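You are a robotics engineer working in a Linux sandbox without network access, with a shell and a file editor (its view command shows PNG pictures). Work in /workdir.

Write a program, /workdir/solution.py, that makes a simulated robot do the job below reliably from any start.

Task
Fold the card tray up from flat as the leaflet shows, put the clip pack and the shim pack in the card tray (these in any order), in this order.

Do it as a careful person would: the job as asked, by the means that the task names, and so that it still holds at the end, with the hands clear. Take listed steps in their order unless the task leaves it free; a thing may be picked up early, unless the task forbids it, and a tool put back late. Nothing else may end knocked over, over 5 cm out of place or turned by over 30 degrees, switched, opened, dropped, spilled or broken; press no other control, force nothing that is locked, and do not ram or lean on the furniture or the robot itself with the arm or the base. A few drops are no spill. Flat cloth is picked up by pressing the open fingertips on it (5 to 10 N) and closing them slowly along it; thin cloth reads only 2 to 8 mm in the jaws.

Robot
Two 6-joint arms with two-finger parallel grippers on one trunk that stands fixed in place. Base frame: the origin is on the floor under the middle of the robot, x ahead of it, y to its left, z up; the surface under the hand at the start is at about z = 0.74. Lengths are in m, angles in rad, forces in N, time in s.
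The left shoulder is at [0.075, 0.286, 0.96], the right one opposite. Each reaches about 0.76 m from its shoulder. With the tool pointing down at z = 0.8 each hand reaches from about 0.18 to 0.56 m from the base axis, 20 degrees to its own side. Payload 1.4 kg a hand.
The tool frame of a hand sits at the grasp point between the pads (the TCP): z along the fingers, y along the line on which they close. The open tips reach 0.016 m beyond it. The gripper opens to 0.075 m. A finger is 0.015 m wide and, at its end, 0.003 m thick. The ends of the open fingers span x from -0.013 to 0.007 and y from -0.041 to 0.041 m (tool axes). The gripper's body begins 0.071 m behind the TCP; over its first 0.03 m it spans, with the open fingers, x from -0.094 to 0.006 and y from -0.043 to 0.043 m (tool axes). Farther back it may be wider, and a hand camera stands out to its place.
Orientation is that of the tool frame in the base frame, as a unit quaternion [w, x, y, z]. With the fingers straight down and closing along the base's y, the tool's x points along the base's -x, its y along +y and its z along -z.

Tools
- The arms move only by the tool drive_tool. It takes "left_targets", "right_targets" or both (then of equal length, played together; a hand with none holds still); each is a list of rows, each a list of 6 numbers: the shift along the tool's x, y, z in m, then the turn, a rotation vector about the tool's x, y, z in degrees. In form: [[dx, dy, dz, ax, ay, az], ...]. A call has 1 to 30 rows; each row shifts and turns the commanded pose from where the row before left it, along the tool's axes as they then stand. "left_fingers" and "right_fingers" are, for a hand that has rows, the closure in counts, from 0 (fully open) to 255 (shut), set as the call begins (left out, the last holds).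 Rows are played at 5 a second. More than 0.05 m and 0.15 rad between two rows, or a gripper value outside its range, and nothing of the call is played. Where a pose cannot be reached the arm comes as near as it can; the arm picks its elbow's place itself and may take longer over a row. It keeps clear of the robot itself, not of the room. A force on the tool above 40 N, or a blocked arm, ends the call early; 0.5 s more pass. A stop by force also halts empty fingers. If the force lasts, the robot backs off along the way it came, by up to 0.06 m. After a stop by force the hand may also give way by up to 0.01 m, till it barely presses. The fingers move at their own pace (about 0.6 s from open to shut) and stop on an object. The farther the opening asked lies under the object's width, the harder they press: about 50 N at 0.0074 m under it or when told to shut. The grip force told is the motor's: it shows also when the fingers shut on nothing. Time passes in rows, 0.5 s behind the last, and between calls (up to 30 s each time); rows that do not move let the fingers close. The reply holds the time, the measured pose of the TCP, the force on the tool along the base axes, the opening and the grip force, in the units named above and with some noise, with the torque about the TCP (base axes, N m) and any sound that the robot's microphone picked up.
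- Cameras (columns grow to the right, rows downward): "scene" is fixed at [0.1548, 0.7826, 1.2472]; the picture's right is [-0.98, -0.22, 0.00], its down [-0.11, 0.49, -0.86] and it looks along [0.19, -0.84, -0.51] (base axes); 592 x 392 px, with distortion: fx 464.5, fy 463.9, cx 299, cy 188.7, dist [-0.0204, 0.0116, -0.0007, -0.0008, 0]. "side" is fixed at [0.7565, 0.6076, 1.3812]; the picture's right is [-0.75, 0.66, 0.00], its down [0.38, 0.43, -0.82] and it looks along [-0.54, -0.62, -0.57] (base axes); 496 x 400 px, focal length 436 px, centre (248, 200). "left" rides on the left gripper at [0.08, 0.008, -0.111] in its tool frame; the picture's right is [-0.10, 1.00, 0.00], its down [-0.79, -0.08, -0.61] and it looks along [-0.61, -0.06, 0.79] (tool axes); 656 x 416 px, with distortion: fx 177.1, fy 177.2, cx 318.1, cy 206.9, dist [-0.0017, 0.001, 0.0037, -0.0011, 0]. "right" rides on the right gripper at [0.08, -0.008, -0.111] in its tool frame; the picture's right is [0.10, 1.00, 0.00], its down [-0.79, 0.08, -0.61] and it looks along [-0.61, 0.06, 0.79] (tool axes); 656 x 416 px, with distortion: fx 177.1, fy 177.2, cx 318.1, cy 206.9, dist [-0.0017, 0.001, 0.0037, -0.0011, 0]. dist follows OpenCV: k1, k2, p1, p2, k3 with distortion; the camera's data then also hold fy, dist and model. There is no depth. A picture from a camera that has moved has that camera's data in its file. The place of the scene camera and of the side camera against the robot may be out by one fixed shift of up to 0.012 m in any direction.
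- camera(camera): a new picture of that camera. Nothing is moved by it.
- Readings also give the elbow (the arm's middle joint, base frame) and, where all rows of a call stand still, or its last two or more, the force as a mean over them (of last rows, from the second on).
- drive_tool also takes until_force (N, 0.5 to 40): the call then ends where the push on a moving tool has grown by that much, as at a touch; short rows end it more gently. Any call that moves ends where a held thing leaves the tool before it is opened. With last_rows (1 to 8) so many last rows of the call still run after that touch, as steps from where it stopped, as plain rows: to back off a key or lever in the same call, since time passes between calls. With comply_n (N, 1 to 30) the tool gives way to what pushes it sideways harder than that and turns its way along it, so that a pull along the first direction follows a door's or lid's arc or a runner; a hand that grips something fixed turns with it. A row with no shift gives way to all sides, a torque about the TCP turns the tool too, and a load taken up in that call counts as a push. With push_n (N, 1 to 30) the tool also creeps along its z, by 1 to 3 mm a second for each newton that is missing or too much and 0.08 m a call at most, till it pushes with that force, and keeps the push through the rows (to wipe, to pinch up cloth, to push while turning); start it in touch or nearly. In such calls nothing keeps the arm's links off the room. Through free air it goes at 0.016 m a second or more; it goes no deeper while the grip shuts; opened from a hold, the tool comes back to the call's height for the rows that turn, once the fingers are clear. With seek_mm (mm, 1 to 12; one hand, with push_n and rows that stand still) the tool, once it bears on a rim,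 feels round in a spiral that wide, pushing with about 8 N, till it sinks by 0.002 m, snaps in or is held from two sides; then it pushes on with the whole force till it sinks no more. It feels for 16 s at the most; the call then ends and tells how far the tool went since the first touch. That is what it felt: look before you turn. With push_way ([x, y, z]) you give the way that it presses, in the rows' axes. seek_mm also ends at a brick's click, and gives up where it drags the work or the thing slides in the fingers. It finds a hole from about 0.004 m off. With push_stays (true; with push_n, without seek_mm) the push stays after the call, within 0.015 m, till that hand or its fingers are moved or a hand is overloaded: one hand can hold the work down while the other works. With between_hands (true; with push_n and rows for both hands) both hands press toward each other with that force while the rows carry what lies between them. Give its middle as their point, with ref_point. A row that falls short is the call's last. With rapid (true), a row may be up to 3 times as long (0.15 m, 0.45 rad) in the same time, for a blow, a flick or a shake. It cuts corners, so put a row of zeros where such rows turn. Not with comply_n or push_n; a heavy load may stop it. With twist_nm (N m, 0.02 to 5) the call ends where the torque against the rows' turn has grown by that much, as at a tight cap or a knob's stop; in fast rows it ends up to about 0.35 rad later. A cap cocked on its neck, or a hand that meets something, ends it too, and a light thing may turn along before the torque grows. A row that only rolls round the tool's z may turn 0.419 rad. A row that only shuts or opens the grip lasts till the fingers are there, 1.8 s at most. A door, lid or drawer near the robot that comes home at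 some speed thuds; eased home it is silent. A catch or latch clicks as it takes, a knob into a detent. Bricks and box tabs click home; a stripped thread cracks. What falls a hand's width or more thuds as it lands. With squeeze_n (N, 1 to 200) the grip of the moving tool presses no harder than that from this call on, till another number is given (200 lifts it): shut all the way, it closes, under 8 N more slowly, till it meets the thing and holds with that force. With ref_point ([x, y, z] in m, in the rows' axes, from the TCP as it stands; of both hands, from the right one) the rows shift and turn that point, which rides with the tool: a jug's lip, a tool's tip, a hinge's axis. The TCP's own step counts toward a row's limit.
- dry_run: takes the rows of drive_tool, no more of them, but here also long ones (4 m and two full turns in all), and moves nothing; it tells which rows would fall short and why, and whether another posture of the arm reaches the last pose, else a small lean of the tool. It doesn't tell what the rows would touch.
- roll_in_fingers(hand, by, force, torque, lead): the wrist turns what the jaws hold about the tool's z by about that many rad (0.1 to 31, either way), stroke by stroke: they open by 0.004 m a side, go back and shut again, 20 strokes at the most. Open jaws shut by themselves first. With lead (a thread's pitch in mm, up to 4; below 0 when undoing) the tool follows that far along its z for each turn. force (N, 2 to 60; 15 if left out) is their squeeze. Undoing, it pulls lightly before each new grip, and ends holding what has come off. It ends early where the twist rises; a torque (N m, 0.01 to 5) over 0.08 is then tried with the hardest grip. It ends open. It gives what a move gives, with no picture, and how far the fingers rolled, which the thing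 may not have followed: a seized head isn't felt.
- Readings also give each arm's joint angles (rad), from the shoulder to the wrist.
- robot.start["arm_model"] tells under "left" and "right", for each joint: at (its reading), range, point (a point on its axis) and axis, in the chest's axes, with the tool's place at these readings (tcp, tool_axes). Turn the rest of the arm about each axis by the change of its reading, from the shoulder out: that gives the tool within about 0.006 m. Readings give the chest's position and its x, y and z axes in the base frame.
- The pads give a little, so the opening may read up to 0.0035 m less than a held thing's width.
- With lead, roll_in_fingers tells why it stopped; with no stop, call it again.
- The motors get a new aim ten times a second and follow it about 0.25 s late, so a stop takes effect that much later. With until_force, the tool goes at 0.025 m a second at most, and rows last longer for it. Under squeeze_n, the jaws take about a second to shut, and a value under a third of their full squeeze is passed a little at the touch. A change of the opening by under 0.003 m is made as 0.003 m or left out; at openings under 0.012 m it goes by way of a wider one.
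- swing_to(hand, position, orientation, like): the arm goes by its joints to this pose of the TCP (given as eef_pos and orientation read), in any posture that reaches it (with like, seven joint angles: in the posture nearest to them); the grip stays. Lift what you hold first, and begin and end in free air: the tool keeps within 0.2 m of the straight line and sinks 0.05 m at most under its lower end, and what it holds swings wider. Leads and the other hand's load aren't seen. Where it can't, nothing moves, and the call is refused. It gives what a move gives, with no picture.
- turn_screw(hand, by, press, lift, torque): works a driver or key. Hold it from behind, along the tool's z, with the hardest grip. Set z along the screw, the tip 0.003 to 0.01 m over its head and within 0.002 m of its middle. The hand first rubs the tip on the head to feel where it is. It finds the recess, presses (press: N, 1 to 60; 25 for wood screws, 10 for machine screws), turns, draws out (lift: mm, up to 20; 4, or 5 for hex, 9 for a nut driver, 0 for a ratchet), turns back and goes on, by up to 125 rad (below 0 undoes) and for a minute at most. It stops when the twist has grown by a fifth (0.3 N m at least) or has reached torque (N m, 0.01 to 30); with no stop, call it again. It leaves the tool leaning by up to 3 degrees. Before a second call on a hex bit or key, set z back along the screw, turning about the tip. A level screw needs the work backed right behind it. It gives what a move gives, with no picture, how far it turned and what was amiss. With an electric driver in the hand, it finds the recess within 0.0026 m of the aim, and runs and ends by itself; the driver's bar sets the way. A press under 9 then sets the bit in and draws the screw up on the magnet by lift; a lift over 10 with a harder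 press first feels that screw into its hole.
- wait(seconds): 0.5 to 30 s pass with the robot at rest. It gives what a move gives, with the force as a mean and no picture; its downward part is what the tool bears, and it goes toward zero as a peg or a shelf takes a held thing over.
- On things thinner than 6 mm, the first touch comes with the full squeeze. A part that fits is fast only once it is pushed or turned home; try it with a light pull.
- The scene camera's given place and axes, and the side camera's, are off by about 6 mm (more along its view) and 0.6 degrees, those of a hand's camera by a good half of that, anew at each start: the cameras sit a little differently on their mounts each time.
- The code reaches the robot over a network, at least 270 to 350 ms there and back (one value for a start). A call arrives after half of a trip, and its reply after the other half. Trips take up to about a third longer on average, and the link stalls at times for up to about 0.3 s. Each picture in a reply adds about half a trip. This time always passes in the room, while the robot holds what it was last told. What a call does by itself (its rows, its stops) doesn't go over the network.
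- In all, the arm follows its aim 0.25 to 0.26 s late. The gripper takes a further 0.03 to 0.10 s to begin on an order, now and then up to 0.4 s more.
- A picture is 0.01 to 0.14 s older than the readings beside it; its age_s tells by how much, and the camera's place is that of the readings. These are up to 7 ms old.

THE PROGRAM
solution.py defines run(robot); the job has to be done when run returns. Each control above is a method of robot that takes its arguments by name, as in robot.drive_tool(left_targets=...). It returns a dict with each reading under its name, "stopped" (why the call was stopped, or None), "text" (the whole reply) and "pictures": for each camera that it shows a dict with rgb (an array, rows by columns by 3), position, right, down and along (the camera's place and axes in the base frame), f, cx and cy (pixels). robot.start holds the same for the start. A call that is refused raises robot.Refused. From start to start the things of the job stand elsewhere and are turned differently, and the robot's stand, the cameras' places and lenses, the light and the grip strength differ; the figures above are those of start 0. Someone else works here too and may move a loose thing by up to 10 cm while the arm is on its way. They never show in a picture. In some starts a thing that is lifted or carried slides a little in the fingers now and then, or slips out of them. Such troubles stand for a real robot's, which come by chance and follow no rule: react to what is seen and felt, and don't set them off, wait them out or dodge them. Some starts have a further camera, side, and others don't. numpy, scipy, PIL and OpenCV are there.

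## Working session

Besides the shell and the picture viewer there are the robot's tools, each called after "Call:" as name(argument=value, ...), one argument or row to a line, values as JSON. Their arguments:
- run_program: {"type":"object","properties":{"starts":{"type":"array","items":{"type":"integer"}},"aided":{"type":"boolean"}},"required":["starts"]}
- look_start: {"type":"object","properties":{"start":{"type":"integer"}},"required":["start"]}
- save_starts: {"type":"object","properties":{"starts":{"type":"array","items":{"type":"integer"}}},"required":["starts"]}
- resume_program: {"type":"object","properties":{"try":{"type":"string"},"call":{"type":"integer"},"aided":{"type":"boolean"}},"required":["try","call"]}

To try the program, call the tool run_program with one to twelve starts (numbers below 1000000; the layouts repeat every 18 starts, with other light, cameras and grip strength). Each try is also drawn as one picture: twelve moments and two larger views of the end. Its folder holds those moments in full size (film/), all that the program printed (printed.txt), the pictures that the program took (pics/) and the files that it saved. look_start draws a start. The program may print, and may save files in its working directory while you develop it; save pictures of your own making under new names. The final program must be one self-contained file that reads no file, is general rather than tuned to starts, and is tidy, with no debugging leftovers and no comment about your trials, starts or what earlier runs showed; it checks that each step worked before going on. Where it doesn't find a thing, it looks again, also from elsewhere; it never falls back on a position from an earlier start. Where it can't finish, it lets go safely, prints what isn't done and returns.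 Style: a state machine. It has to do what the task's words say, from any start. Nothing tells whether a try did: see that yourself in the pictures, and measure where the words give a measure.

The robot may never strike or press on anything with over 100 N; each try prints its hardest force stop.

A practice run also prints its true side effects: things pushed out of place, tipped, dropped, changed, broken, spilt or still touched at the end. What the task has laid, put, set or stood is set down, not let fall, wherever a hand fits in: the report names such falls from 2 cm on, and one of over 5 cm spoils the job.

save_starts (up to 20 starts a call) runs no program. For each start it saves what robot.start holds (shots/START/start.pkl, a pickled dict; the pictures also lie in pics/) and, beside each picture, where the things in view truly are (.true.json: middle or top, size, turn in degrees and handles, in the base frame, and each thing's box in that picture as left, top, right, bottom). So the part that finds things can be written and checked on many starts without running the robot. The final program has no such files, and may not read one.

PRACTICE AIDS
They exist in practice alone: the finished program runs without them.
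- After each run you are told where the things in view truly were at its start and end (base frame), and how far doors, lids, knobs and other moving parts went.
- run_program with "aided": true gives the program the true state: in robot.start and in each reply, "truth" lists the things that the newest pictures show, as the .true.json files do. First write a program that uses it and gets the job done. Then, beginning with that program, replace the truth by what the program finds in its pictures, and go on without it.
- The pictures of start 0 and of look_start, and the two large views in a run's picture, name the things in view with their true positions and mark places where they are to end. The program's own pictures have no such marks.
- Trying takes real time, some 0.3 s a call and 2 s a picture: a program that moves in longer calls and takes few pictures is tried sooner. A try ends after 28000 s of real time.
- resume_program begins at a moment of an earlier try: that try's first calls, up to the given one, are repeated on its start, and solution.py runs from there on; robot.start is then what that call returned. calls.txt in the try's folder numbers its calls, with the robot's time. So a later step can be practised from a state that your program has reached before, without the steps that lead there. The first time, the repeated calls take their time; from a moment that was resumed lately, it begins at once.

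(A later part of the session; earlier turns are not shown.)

View /workdir/v/a.png

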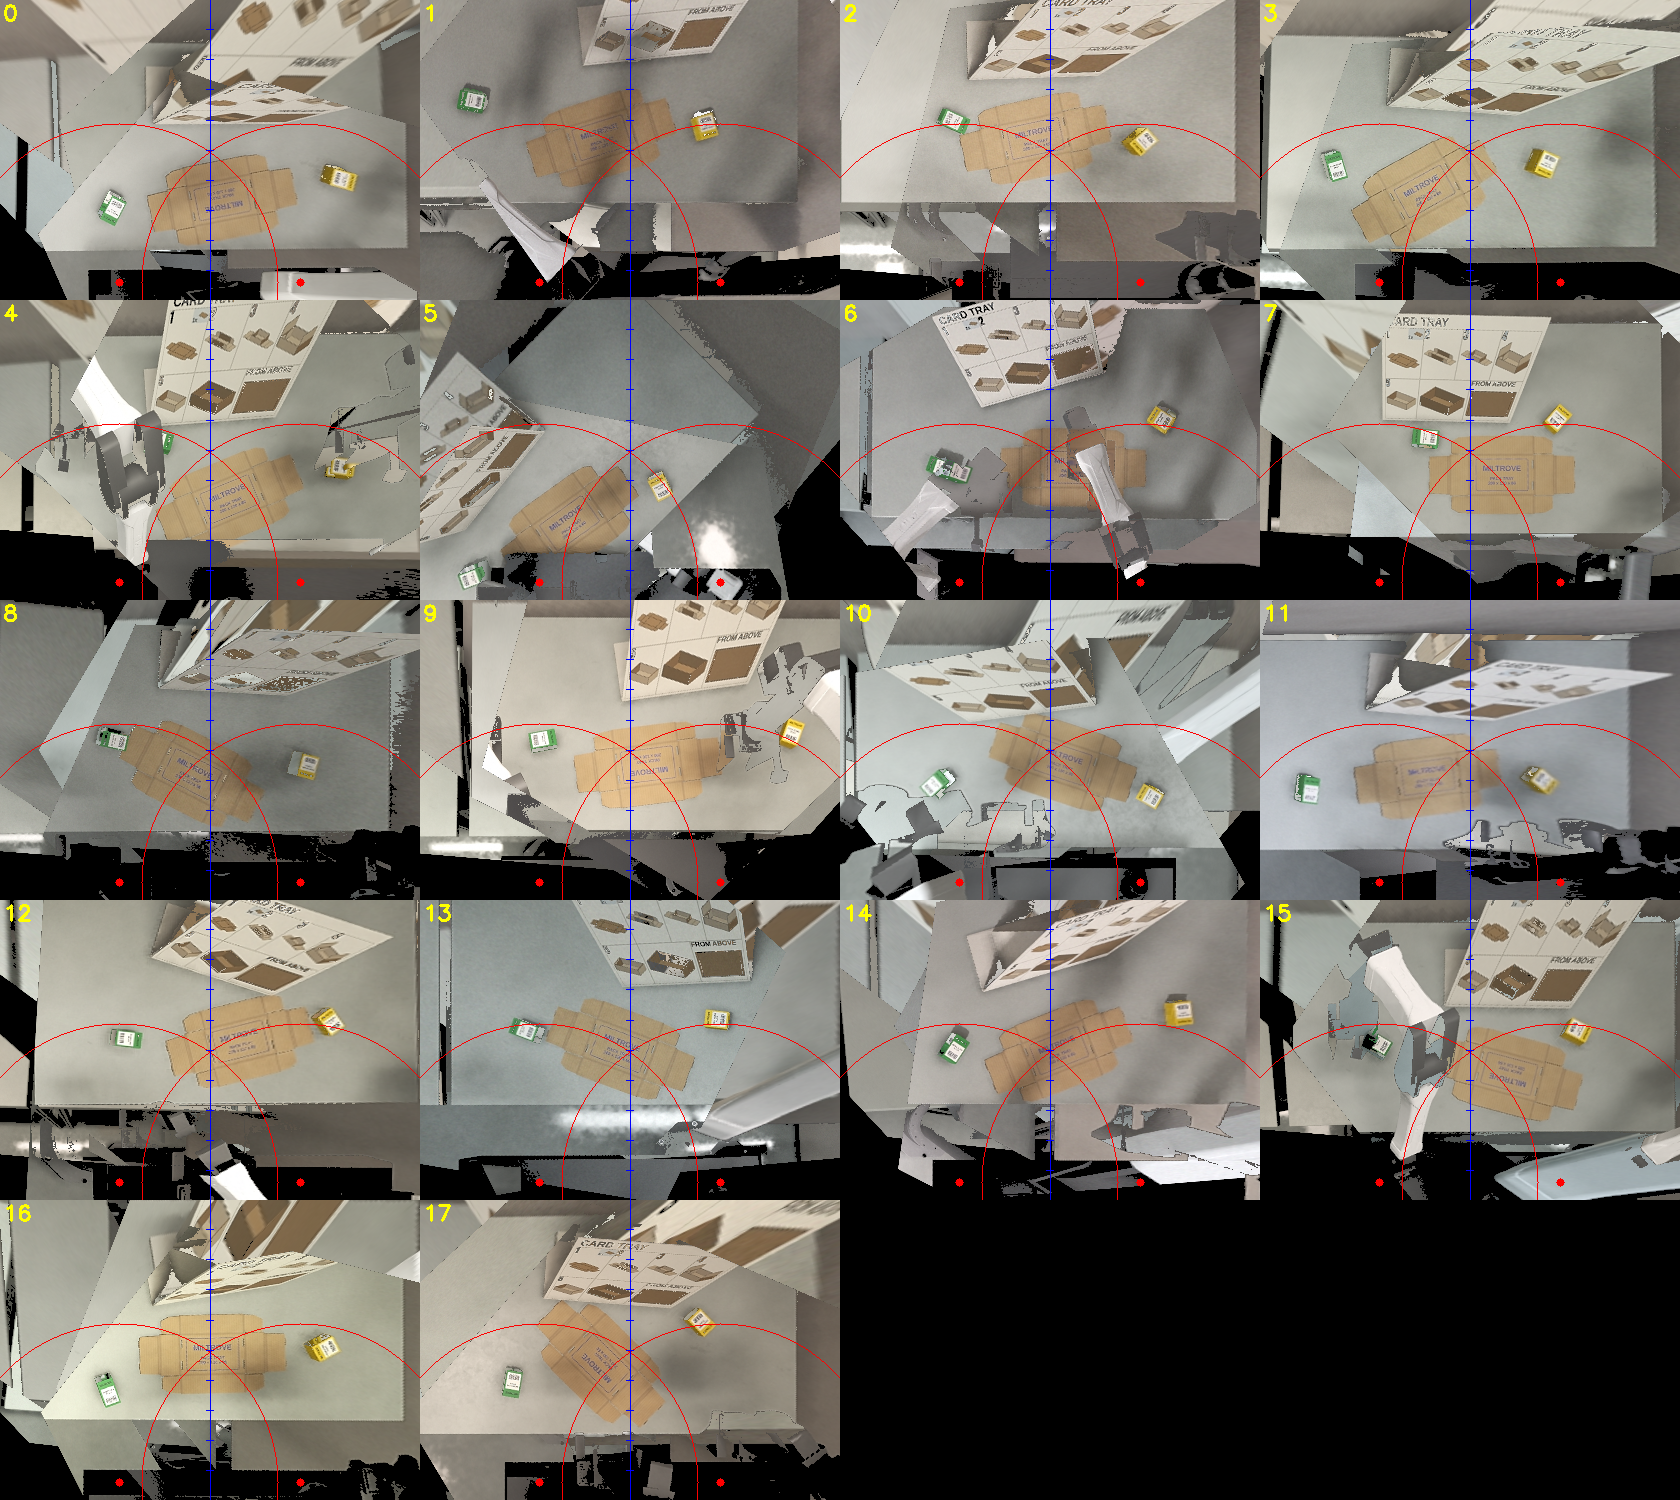

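```bash
cd /workdir; ls; ls src runs; wc -l src/*.py; cat mk.sh
```

```text
__pycache__
an1.py
an2.py
an3.py
an4.py
an5.py
an6.py
mk.sh
mont.py
pics
rect0.py
rect1.py
res2.pkl
runs
shots
solution.py
src
start0
summ.py
tm.npy
top.py
txt.py
v
runs:
002_start0
003_start6
004_start6
005_start6
006_start6
007_start6
008_start6
009_start6

src:
ctl.py
e1.py
e2.py
lib.py
vis.py
  102 src/ctl.py
   18 src/e1.py
   21 src/e2.py
  102 src/lib.py
   75 src/vis.py
  318 total
#!/bin/bash
# usage: mk.sh exp [rundir mark]
cd /workdir; python3 - "$@" <<'P'
import sys,pickle,base64,zlib,numpy as np
s=''.join(open(f'src/{n}.py').read() for n in ['lib','vis','ctl'])
enc=lambda o:'pickle.loads(__import__("zlib").decompress(__import__("base64").b64decode(%r)))'%base64.b64encode(zlib.compress(pickle.dumps(o)))
s+='PRINT=%s.astype(np.float32)/150\n'%enc(np.clip(np.load('tm.npy')*150,0,255).astype(np.uint8))
st=None
if len(sys.argv)>2:
    import glob;r=glob.glob('runs/%s_*'%sys.argv[2])[0];st=pickle.load(open(r+'/states.pkl','rb'))[sys.argv[3]];print('resume',r,'call',st['n'])
s+='STATE=%s\n'%enc(st)
s+=open(f'src/{sys.argv[1]}.py').read();open('solution.py','w').write(s);compile(s,'s','exec')
P
```

```bash
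cd /workdir; cat src/lib.py src/vis.py
```

```text
import numpy as np, cv2, pickle, time
from scipy.spatial.transform import Rotation as Ro
from scipy.optimize import least_squares
np.set_printoptions(precision=4, suppress=True, linewidth=200)
HANDS=('left','right')
def pose(R=np.eye(3),p=(0,0,0)):
    T=np.eye(4);T[:3,:3]=R;T[:3,3]=p;return T
def rot(v): return Ro.from_rotvec(v).as_matrix()
def logr(R): return Ro.from_matrix(R).as_rotvec()
def Rx(d): return rot([np.radians(d),0,0])
def Ry(d): return rot([0,np.radians(d),0])
def Rz(d): return rot([0,0,np.radians(d)])
def inv(T): return pose(T[:3,:3].T,-T[:3,:3].T@T[:3,3])
def app(T,P): return np.asarray(P,float)@T[:3,:3].T+T[:3,3]
def qpose(p,q): return pose(Ro.from_quat([q[1],q[2],q[3],q[0]]).as_matrix(),p)
def quat(T):
    x,y,z,w=Ro.from_matrix(T[:3,:3]).as_quat();return [float(w),float(x),float(y),float(z)]
def ortho(R):
    u,s,v=np.linalg.svd(R);return u@v
DOWN=np.diag([-1.,1,-1])
def blend(A,B,s): return pose(A[:3,:3]@rot(s*logr(A[:3,:3].T@B[:3,:3])),A[:3,3]+s*(B[:3,3]-A[:3,3]))
J6=[0,1,3,4,5,6]
class Kin:
    def __init__(s,m,chest):
        s.at=np.array(m['at'])[J6];s.rng=np.array(m['range'])[J6]
        s.pt=np.array(m['point'])[J6]+chest;a=np.array(m['axis'])[J6];s.ax=a/np.linalg.norm(a,axis=1)[:,None]
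        s.T0=pose(ortho(np.array(m['tool_axes']).T),np.array(m['tcp'])+chest)
        s.K=[np.cross(np.eye(3),a) for a in s.ax]
    def chain(s,q):
        T=np.eye(4);A=np.zeros((6,3));P=np.zeros((6,3));E=np.eye(4)
        for i in range(6):
            A[i]=T[:3,:3]@s.ax[i];P[i]=T[:3,:3]@s.pt[i]+T[:3,3]
            d=q[i]-s.at[i];R=np.eye(3)+np.sin(d)*s.K[i]+(1-np.cos(d))*s.K[i]@s.K[i]
            E[:3,:3]=R;E[:3,3]=s.pt[i]-R@s.pt[i];T=T@E
        return T@s.T0,A,P
    def fk(s,q): return s.chain(q)[0]
    def jac(s,q):
        T,A,P=s.chain(q);return T,np.vstack([np.cross(A,T[:3,3]-P).T,A.T])
    def ik(s,G,q,margin=0.0,n=60):
        q=np.array(q,float)
        for _ in range(n):
            T,J=s.jac(q);e=np.r_[G[:3,3]-T[:3,3],logr(G[:3,:3]@T[:3,:3].T)]
            w=np.array([1,1,1,.2,.2,.2]);e=e*w;J=J*w[:,None]
            if np.linalg.norm(e)<2e-5: break
            dq=np.linalg.solve(J.T@J+1e-5*np.eye(6),J.T@e);dq*=min(1,.4/np.abs(dq).max())
            q=np.clip(q+dq,s.rng[:,0]+margin,s.rng[:,1]-margin)
        return q,np.linalg.norm(e)
def campose(c): return pose(ortho(np.array([c['right'],c['down'],c['along']]).T),c['position'])
def project(c,Q):
    z=np.maximum(Q[...,2],1e-3);x=Q[...,0]/z;y=Q[...,1]/z;k1,k2,p1,p2,k3=c.get('dist',np.zeros(5));r=np.minimum(x*x+y*y,9)
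    s=1+r*(k1+r*(k2+r*k3))
    return np.stack([c['f']*(x*s+2*p1*x*y+p2*(r+2*x*x))+c['cx'],c.get('fy',c['f'])*(y*s+p1*(r+2*y*y)+2*p2*x*y)+c['cy']],-1)
class Rig:
    def __init__(s,robot,model=None):
        s.robot=robot;s.r=robot.start;s.log=[];s.n=0
        s.model=model or robot.start['arm_model']
        s.kin={h:Kin(s.model[h],np.array([0,0,.96])) for h in HANDS}
        s.cmd={h:s.read(h) for h in HANDS};s.truth=robot.start.get('truth')
    def read(s,h): return qpose(s.r[h+'_eef_pos'],s.r[h+'_orientation'])
    def q(s,h): return np.array(s.r[h+'_joint angles'])[J6]
    def force(s,h): return np.array(s.r.get(h+'_mean force',s.r[h+'_ft_force']))
    def took(s,r,kind):
        s.r=r;s.n+=1;s.truth=r.get('truth')
        s.log.append(dict(kind=kind,n=s.n,r={k:v for k,v in r.items() if k!='pictures'},cmd={h:s.cmd[h].copy() for h in HANDS}))
        if r['stopped']: print('STOP',s.n,r['stopped'])
        for k in r:
            if 'sound' in k or 'heard' in k: print('SOUND',s.n,k,r[k])
        return r
    def swing(s,h,T):
        r=s.robot.swing_to(hand=h,position=[float(x) for x in T[:3,3]],orientation=quat(T));s.cmd[h]=T.copy();return s.took(r,'swing')
    def cam(s,name):
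        r=s.robot.camera(camera=name);c=r['pictures'][name];s.n+=1;s.truth=r.get('truth')
        s.log.append(dict(kind='cam',n=s.n,name=name,c=c,r={k:v for k,v in s.r.items() if k!='pictures'},truth=s.truth,cmd={h:s.cmd[h].copy() for h in HANDS}))
        return c
    def play(s,paths,fingers={},**kw):
        n=max(len(p) for p in paths.values())
        for i in range(0,n,30):
            a={}
            for h,p in paths.items():
                rows=[]
                for k in range(i,min(n,i+30)):
                    T=p[min(k,len(p)-1)];D=inv(s.cmd[h])@T
                    rows.append([float(x) for x in np.r_[D[:3,3],np.degrees(logr(D[:3,:3]))]]);s.cmd[h]=T.copy()
                a[h+'_targets']=rows
                if h in fingers and i==0: a[h+'_fingers']=int(fingers[h])
            r=s.took(s.robot.drive_tool(**a,**kw),'drive')
            if r['stopped']: break
        return r
    def line(s,A,ways,step=.03,turn=.12):
        out=[]
        for B in ways:
            n=int(np.ceil(max(np.linalg.norm(B[:3,3]-A[:3,3])/step,np.linalg.norm(logr(A[:3,:3].T@B[:3,:3]))/turn,1e-6)))
            out+=[blend(A,B,(k+1)/n) for k in range(n)];A=B
        return out
    def go(s,h,ways,step=.03,f=None,still=0,**kw):
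        if isinstance(ways,np.ndarray): ways=[ways]
        p=s.line(s.cmd[h],ways,step);return s.play({h:p+[p[-1]]*still},{} if f is None else {h:f},**kw)
    def save(s): pickle.dump(dict(log=s.log,model=s.model,start={k:v for k,v in s.robot.start.items()}),open('log.pkl','wb'))
    def things(s): return {t['name']:t for t in s.truth or []}
    def angles(s):
        sh={'right':'R','left':'L','front':'f','back':'b','ear':'E','outer':'O','inner':'I','wall':'','top':'T'}
        return ' '.join(sorted(''.join(sh[w] for w in n.split()[2:])+'=%.0f'%t['now'] for n,t in s.things().items() if 'now' in t and abs(t['now'])>0.4))
OUT=[(0,128),(104.8,128),(104.8,126.3),(141.5,123),(165.5,110.6),(165.5,73),(163,70),(105,70),(105,67.7),(171.3,67.7),(171.3,64.2),(237.3,61),(237.3,0)]
def blank_template(s=1,W=260,H=150):
    k=8;im=np.ones(((2*H*s+1)*k,(2*W*s+1)*k),np.float32)
    def px(P): return np.round((np.array(P,float)+[W,H])*s*k+(k-1)/2).astype(np.int32)
    for a in(1,-1):
        for b in(1,-1):
            cv2.fillPoly(im,[px(np.array([(0,0)]+OUT)*[a,b])],0)
    for a in(1,-1):
        for b in(1,-1):
            cv2.fillPoly(im,[px(np.array([(98.7,21.3),(103.3,21.3),(103.3,49),(98.7,49)])*[a,b])],1)
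    P=[(a*(79.2+6*np.cos(t)),b*(46.4+6*np.sin(t))) for a,b,ts in[(1,1,1),(-1,1,-1),(-1,-1,1),(1,-1,-1)] for t in np.linspace(0,np.pi/2,6)[::ts]]
    cv2.polylines(im,[px(P)],True,1,int(1.6*s*k))
    return cv2.resize(im,(2*W*s+1,2*H*s+1),interpolation=cv2.INTER_AREA)
def noncard(c):
    if 'nc' not in c:
        f=c['rgb'].astype(np.float32)+2
        x=(f[...,0]-f[...,2])/(f[...,0]+f[...,2]);lum=f.mean(2)
        xs=cv2.GaussianBlur(x,(0,0),1.5);ls=cv2.GaussianBlur(lum,(0,0),1.5)
        m=(xs>.13)&(ls>60)&(f[...,2]>.35*f[...,1]);x0=np.median(x[m]) if m.any() else .2;l0=np.median(lum[m]) if m.any() else 120
        c['nc']=np.clip((x0-x)/.22,-.3,2).astype(np.float32)
        dark=cv2.morphologyEx(((xs<x0*.5)&(ls<.72*l0)).astype(np.uint8),cv2.MORPH_OPEN,np.ones((7,7),np.uint8))
        c['ok']=1-cv2.dilate(dark,np.ones((9,9),np.uint8)).astype(np.float32)
        thick=cv2.morphologyEx((xs<x0*.5).astype(np.uint8),cv2.MORPH_OPEN,np.ones((11,11),np.uint8))
        c['ok2']=np.minimum(c['ok'],1-cv2.dilate(thick,np.ones((7,7),np.uint8)))
    return c['nc']
def rectify(c,T,U,V,img):
    m=project(c,app(T,np.stack([U,V,0*U],-1))).astype(np.float32)
    return [cv2.remap(i,m[...,0],m[...,1],cv2.INTER_LINEAR) for i in img]
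def align(c,T,tm,s,sigs,mask=None,key='ok',prior=(.02,.1),top=1.):
    "T: tray top in camera frame"
    H,W=tm.shape;U,V=np.meshgrid((np.arange(W)-(W-1)/2)/s/1000,(np.arange(H)-(H-1)/2)/s/1000)
    nc=np.minimum(noncard(c),top)
    for sg in sigs:
        a,ok=rectify(c,T,U,V,[nc,c[key]]);ok=(ok>.99).astype(np.float32)
        if mask is not None: ok=ok*mask
        B=lambda x:cv2.GaussianBlur(x,(0,0),sg*s)
        w=B(ok);A=B(a*ok)/(w+1e-4);M=B(tm*ok)/(w+1e-4)
        gy,gx=np.gradient((A+M)/2,1/s/1000);C=inv(T)[:3,3]
        st=max(1,int(sg*s/1.5));sel=np.zeros_like(ok,bool);sel[::st,::st]=1;sel&=(w>.8)&(ok>0)
        u,v,gx,gy=U[sel],V[sel],gx[sel],gy[sel];gz=(gx*(u-C[0])+gy*(v-C[1]))/C[2]
        J=np.stack([gx,gy,gz,gz*v,-gz*u,gy*u-gx*v,-M[sel],-1+0*u,-u,-v],1);e=(M-A)[sel]
        wt=np.ones(len(e))/(1+((u-C[0])**2+(v-C[1])**2+C[2]**2)/.15**2)
        w2=wt
        for _ in range(3):
            Hs=(J.T*w2)@J/.1**2/10+np.diag([prior[0]**-2]*3+[prior[1]**-2]*3+[10,10,1,1]);x=np.linalg.solve(Hs,(J.T*w2)@e/.1**2/10)
            w2=wt/(1+((e-J@x)/.15)**2)
        T=T@pose(rot(x[3:6]),x[:3])
    cc=np.corrcoef(A[sel],M[sel])[0,1] if sel.sum()>20 else 0
    return T,cc,Hs[:6,:6]
def find_tip(c,guess,up):
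    "pixel of a dark finger's end near guess; up: unit pixel direction along the finger"
    k=4;side=np.array([-up[1],up[0]]);a,b=np.meshgrid(np.arange(-20*k,20*k+1)/k,np.arange(-18*k,26*k+1)/k)
    m=(guess+a[...,None]*side-b[...,None]*up).astype(np.float32)
    im=cv2.remap(c['rgb'].astype(np.float32).mean(2),m[...,0],m[...,1],cv2.INTER_CUBIC)
    lo=np.percentile(im[-6*k:],8);hi=np.median(im[:20*k])
    if hi<lo*1.5: return None
    n,lab=cv2.connectedComponents((im<(lo+hi)/2).astype(np.uint8))
    cnt=np.bincount(lab[-1],minlength=n);cnt[0]=0
    if cnt.max()==0: return None
    M=lab==cnt.argmax();top=np.nonzero(M.sum(1)>=1.5*k)[0][0]
    if top<2: return None
    r=M[top+2*k:top+5*k]
    if not 3*k<r.sum(1).mean()<10*k: return None
    return guess+a[0][np.nonzero(r)[1]].mean()*side-b[top,0]*up
def tips_seen(c,X,width,T=(.006,.0017,.0155)):
    out=[]
    for sg in(1,-1):
        P=np.array([T[0],sg*(width/2+T[1]),T[2]]);g=project(c,app(X,P));up=g-project(c,app(X,P-[.003,0,.01]));up/=np.linalg.norm(up)
        p=find_tip(c,g,up)
        if p is None: return None
        out.append((P,p))
    return out
def mount_fix(c,X,seen):
    f=lambda x:np.r_[np.concatenate([project(c,app(X@pose(rot(x[3:]),x[:3]),P))-p for P,p in seen])/.3,x[:3]/.003,x[3:]/.006]
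    return least_squares(f,np.zeros(6),x_scale=.003).x
```

```bash
cd /workdir; cat src/ctl.py; cat src/e2.py
```

```text
LAG=np.array([.005,.023,.015,.015,.013,.012]);KP=np.array([80,80,80,10,10,10.])
PRI=np.r_[[.02,.025,.025,.03,.03,.04],[.003]*3,[.02]*3,[.005]*3,[.012]*3,[.004,.006,.012],[.004,.002,.002,.003,.003,.003]]
NP=len(PRI);TOP=.743
def twist(A,B): return np.r_[B[:3,3]-A[:3,3],logr(B[:3,:3]@A[:3,:3].T)]
def L1(v): return '('+' '.join('%.1f'%x for x in v)+')'
class Bot(Rig):
    def __init__(s,robot,state=None):
        super().__init__(robot,state and state['model'])
        s.x=np.zeros(3+2*NP);s.P=np.diag(np.r_[.02,.02,.1,PRI,PRI]**2)
        s.mount={h:np.zeros(6) for h in HANDS};s.tips={h:[] for h in HANDS};s.goal={};s.qd={h:s.q(h) for h in HANDS};s.sg={h:np.zeros(6) for h in HANDS}
        s.bias={h:np.zeros(6) for h in HANDS};s.F={h:np.zeros(6) for h in HANDS};s.flip=1;s.states={}
        if state: s.__dict__.update(state)
        else: s.goal={h:s.read(h) for h in HANDS}
    def mark(s,name):
        import copy
        s.states[name]=copy.deepcopy({k:getattr(s,k) for k in s.__dict__ if k not in('robot','r','log','kin','states','truth')});print('MARK',name,s.n)
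        pickle.dump(s.states,open('states.pkl','wb'))
    def par(s,h,x=None): i=3+NP*HANDS.index(h);return (s.x if x is None else x)[i:i+NP]
    def qm(s,h): return s.kin[h].ik(s.read(h),s.q(h),-.1)[0]
    def load(s,h):
        q=s.qm(h);return s.kin[h].ik(s.cmd[h],q,-.1)[0]-q
    def true(s,h,q,x=None,sg=0):
        p=s.par(h,x);k=s.kin[h];_,ax,pt=k.chain(q)
        com=np.array([(pt[2]+pt[1])/2,(pt[3]+pt[2])/2,pt[5]]);W=np.array([1.5,1.2,1.3])[:,None]*[0,0,-9.8]
        dq=p[:6]+p[21:27]*sg
        for j in(1,2,3): dq[j]+=p[17+j]*ax[j]@np.cross(com[j-1:]-pt[j],W[j-1:]).sum(0)
        T=k.fk(q+dq)@pose(rot(p[9:12]),p[6:9]);R=rot(p[15:18]);o=np.array([.35,0,.8])
        return pose(R,p[12:15]+o-R@o)@T
    def tray(s,x=None):
        x=s.x if x is None else x;return pose(rot([0,0,x[2]]),[x[0],x[1],TOP])
    def now(s,h): return s.true(h,s.qm(h),sg=np.tanh(s.load(h)/.005))
    def here(s,h): return inv(s.tray())@s.now(h)
    def look(s,h,flat=False,update=True,tips=False,mask=None):
        c=s.cam(h);X=inv(campose(c))@s.read(h)
        if tips:
            t=tips_seen(c,X,s.r[h+'_grip_width'])
            if t: s.tips[h]+=t;s.mount[h]=mount_fix(c,X,s.tips[h])
        X=X@pose(rot(s.mount[h][3:]),s.mount[h][:3]);q=s.qm(h);sg=np.tanh(s.load(h)/.005)
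        f=lambda x:X@inv(s.true(h,q,x,sg))@s.tray(x)
        T0=f(s.x);T=T0@pose(Rz(-90*s.flip))
        if flat: T,cc,H=align(c,T,BLANK,1,[12,12,8,8,5,5,3,2])
        T,cc,H=align(c,T,PRINT,2,[2,1.5,1] if flat else [6,4,4,2,2,1.5,1],top=1.5,prior=(.01,.04),mask=mask)
        G=np.kron(np.eye(2),Rz(-90*s.flip));H=G@H@G.T;T=T@pose(Rz(90*s.flip));c['T']=T;c['X']=X
        d=lambda A:(lambda D:np.r_[D[:3,3],logr(D[:3,:3])])(inv(T0)@A)
        z=d(T);e=(inv(T)@X)[:3,3]-(inv(T0)@X)[:3,3]
        print('look',h,s.n,'cc %.2f'%cc,'tip moves',(e*1000).round(1),np.degrees(z[3:]).round(1))
        if update and cc>.7:
            J=np.array([d(f(s.x+1e-5*u))/1e-5 for u in np.eye(len(s.x))]).T
            Rm=np.linalg.inv(H)+np.diag(np.r_[[.0005]*3,[.003]*3]**2)
            K=s.P@J.T@np.linalg.inv(J@s.P@J.T+Rm);s.x=s.x+K@z;s.P=s.P-K@J@s.P
        return c
    def loosen(s,a=.004): s.P[:3,:3]+=np.diag([a,a,a*8])**2
    def solve(s,h,T,q):
        for _ in range(3):
            G=s.kin[h].fk(q)@inv(s.true(h,q))@T;q,e=s.kin[h].ik(G,q,.03)
        if e>.002: print('UNREACH',h,round(e,4),q.round(2))
        return q
    def cmds(s,h,path,F=None):
        out=[];F0=np.r_[s.F[h],0,0,0][:6];F=F0 if F is None else np.array(F,float)
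        for i,T in enumerate(path):
            q=s.solve(h,T,s.qd[h]);s.sg[h]=np.clip(s.sg[h]+(q-s.qd[h])/.003,-1,1);s.qd[h]=q
            f=F0+(F-F0)*min(1,(i+1)/min(len(path),4))
            out.append(s.kin[h].fk(np.clip(q+.85*LAG*s.sg[h]+s.bias[h]+s.kin[h].jac(q)[1].T@f/KP,*s.kin[h].rng.T)))
        s.goal[h]=path[-1];s.F[h]=F
        return s.line(s.cmd[h],out,.049,.145)
    def move(s,ways,step=.025,f={},F={},still=0,turn=.1,at=(0,0,.016),**kw):
        "ways, forces in the tray's frame"
        Tr=s.tray();P={}
        for h,w in ways.items():
            w=[w] if isinstance(w,np.ndarray) else w
            W=None
            if h in F:
                W=Tr[:3,:3]@np.array(F[h],float);W=np.r_[W,np.cross(Tr[:3,:3]@w[-1][:3,:3]@np.array(at),W)]
            p=s.cmds(h,s.line(s.goal[h],[Tr@T for T in w],step,turn),W);P[h]=p+[p[-1]]*still
        return s.play(P,f,**kw)
    def err(s,h): return twist(s.goal[h],s.now(h))
    def settle(s,h,tol=.001,n=3):
        for i in range(n):
            e=s.err(h)
            if np.linalg.norm(e[:3])<tol: break
            qm=s.qm(h);l=s.load(h);d=-np.linalg.solve(s.kin[h].jac(qm)[1],e);s.qd[h]=qm+d
            big=np.abs(d)>.0015;sg=np.sign(d)
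            l=np.where(big,sg*np.maximum(l*sg,.8*LAG),l);s.sg[h]=np.where(big,sg,s.sg[h])
            s.play({h:s.line(s.cmd[h],[s.kin[h].fk(qm+d*big+l)],.049,.145)})
        return s.err(h)
    def say(s,tag,*hs):
        t=s.things().get('card tray',{})
        print(tag,s.n,*['%s p%s e%s r%s F%s w%.1f/%.0f'%(h[0],L1(1000*app(s.here(h),[0,0,.016])),L1(1000*s.tray()[:3,:3].T@s.err(h)[:3]),L1(57.3*s.tray()[:3,:3].T@s.err(h)[3:]),L1(s.tray()[:3,:3].T@s.force(h)),1000*s.r[h+'_grip_width'],s.r[h+'_gripper_force']) for h in hs],'|',s.angles(),*([(*np.round(np.array(t['centre'])*1000).astype(int).tolist(),int(t['yaw']),t['tilt'])] if t else []))
BLANK=blank_template(1)
def tool(p,yaw=0,rx=0,ry=0,at=(0,0,.016)):
    "tip at p (mm, tray frame); rx, ry: lean about the tray's X, Y"
    R=Ry(ry)@Rx(rx)@Rz(yaw)@DOWN;return pose(R,np.array(p)/1000-R@np.array(at))
def calibrate(g):
    t=g.things()['card tray'];yaw=t['yaw'];g.flip=1 if yaw<0 else -1
    g.x[:3]=[*t['centre'][:2],np.radians(yaw+90*g.flip)]
    g.move({h:inv(g.tray())@pose(Rz(-sg*20)@DOWN,[.3,sg*.3,.92]) for h,sg in(('left',1),('right',-1))},step=.04)
    for h,sg in(('left',1),('right',-1)):
        home=inv(g.tray())@g.goal[h]
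        for p,yaw,rx,ry in[((30,30,90),-20,0,-15),((0,20,40),-80,-10,-10),((-30,60,30),-70,0,-30),((50,40,30),10,-15,0),((20,-10,50),-40,-25,-10)]:
            g.move({h:tool((p[0],sg*p[1],p[2]),sg*yaw,sg*rx,ry)},f={h:0},step=.035);g.look(h,flat=True,tips=True);g.say('cal',h)
        g.move({h:home},step=.04)
    print(g.mount)
def arc(th,r=55,t=3.5):
    c,s=np.cos(np.radians(th)),np.sin(np.radians(th));return -66.5-r*c-t*s,-1.5+r*s-t*c
def run(robot):
    g=Bot(robot,STATE)
    try:
        at=(0,.0335,.016)
        R=lambda x,z,ry=-50:tool((x,-75,z),75,0,ry)
        g.move({'right':tool((30,-60,40),30)},F={'right':(0,0,0)},step=.01)
        g.move({'right':[R(-145,40),R(-145,5)]});g.settle('right');g.say('r','right')
        g.move({'left':tool((-61,70,-1),-90,0,10,at)},F={'left':(0,0,-14)},at=at,turn=.02,f={'left':255},squeeze_n=7);g.say('lift','left')
        g.move({'right':[R(-140,0),R(-116,0)]},step=.005);g.say('r','right')
        g.move({'left':inv(g.tray())@g.goal['left']},f={'left':0},still=2);g.say('open','left')
        g.move({'left':tool((-61,70,30),-90,0,0,(0,.0375,.016))},F={'left':(0,0,0)},step=.01);g.say('up','left')
        g.move({'left':[tool((-61,70,50),-90,0,0,(0,.0375,.016)),tool((30,60,50),-70,0,-10),tool((30,60,5),-70,0,-10)]},f={'left':255},squeeze_n=200)
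        g.move({'left':tool((30,60,-1),-70,0,-10)},F={'left':(0,0,-12)},step=.005);g.say('hold','left')
        g.cam('right');g.mark('under')
        for a in(20,30,20,10,45,60,45,30,20,75,90,75,60,45,30,90,105,120,105,90,75,60,45):
            g.move({'right':R(*arc(a))},step=.005,still=1);g.say('a%d'%a,'right');print('     ',(g.load('right')*1000).round())
        g.cam('left')
        g.took(robot.wait(seconds=10),'wait');g.say('off','right')
    finally: g.save()
```

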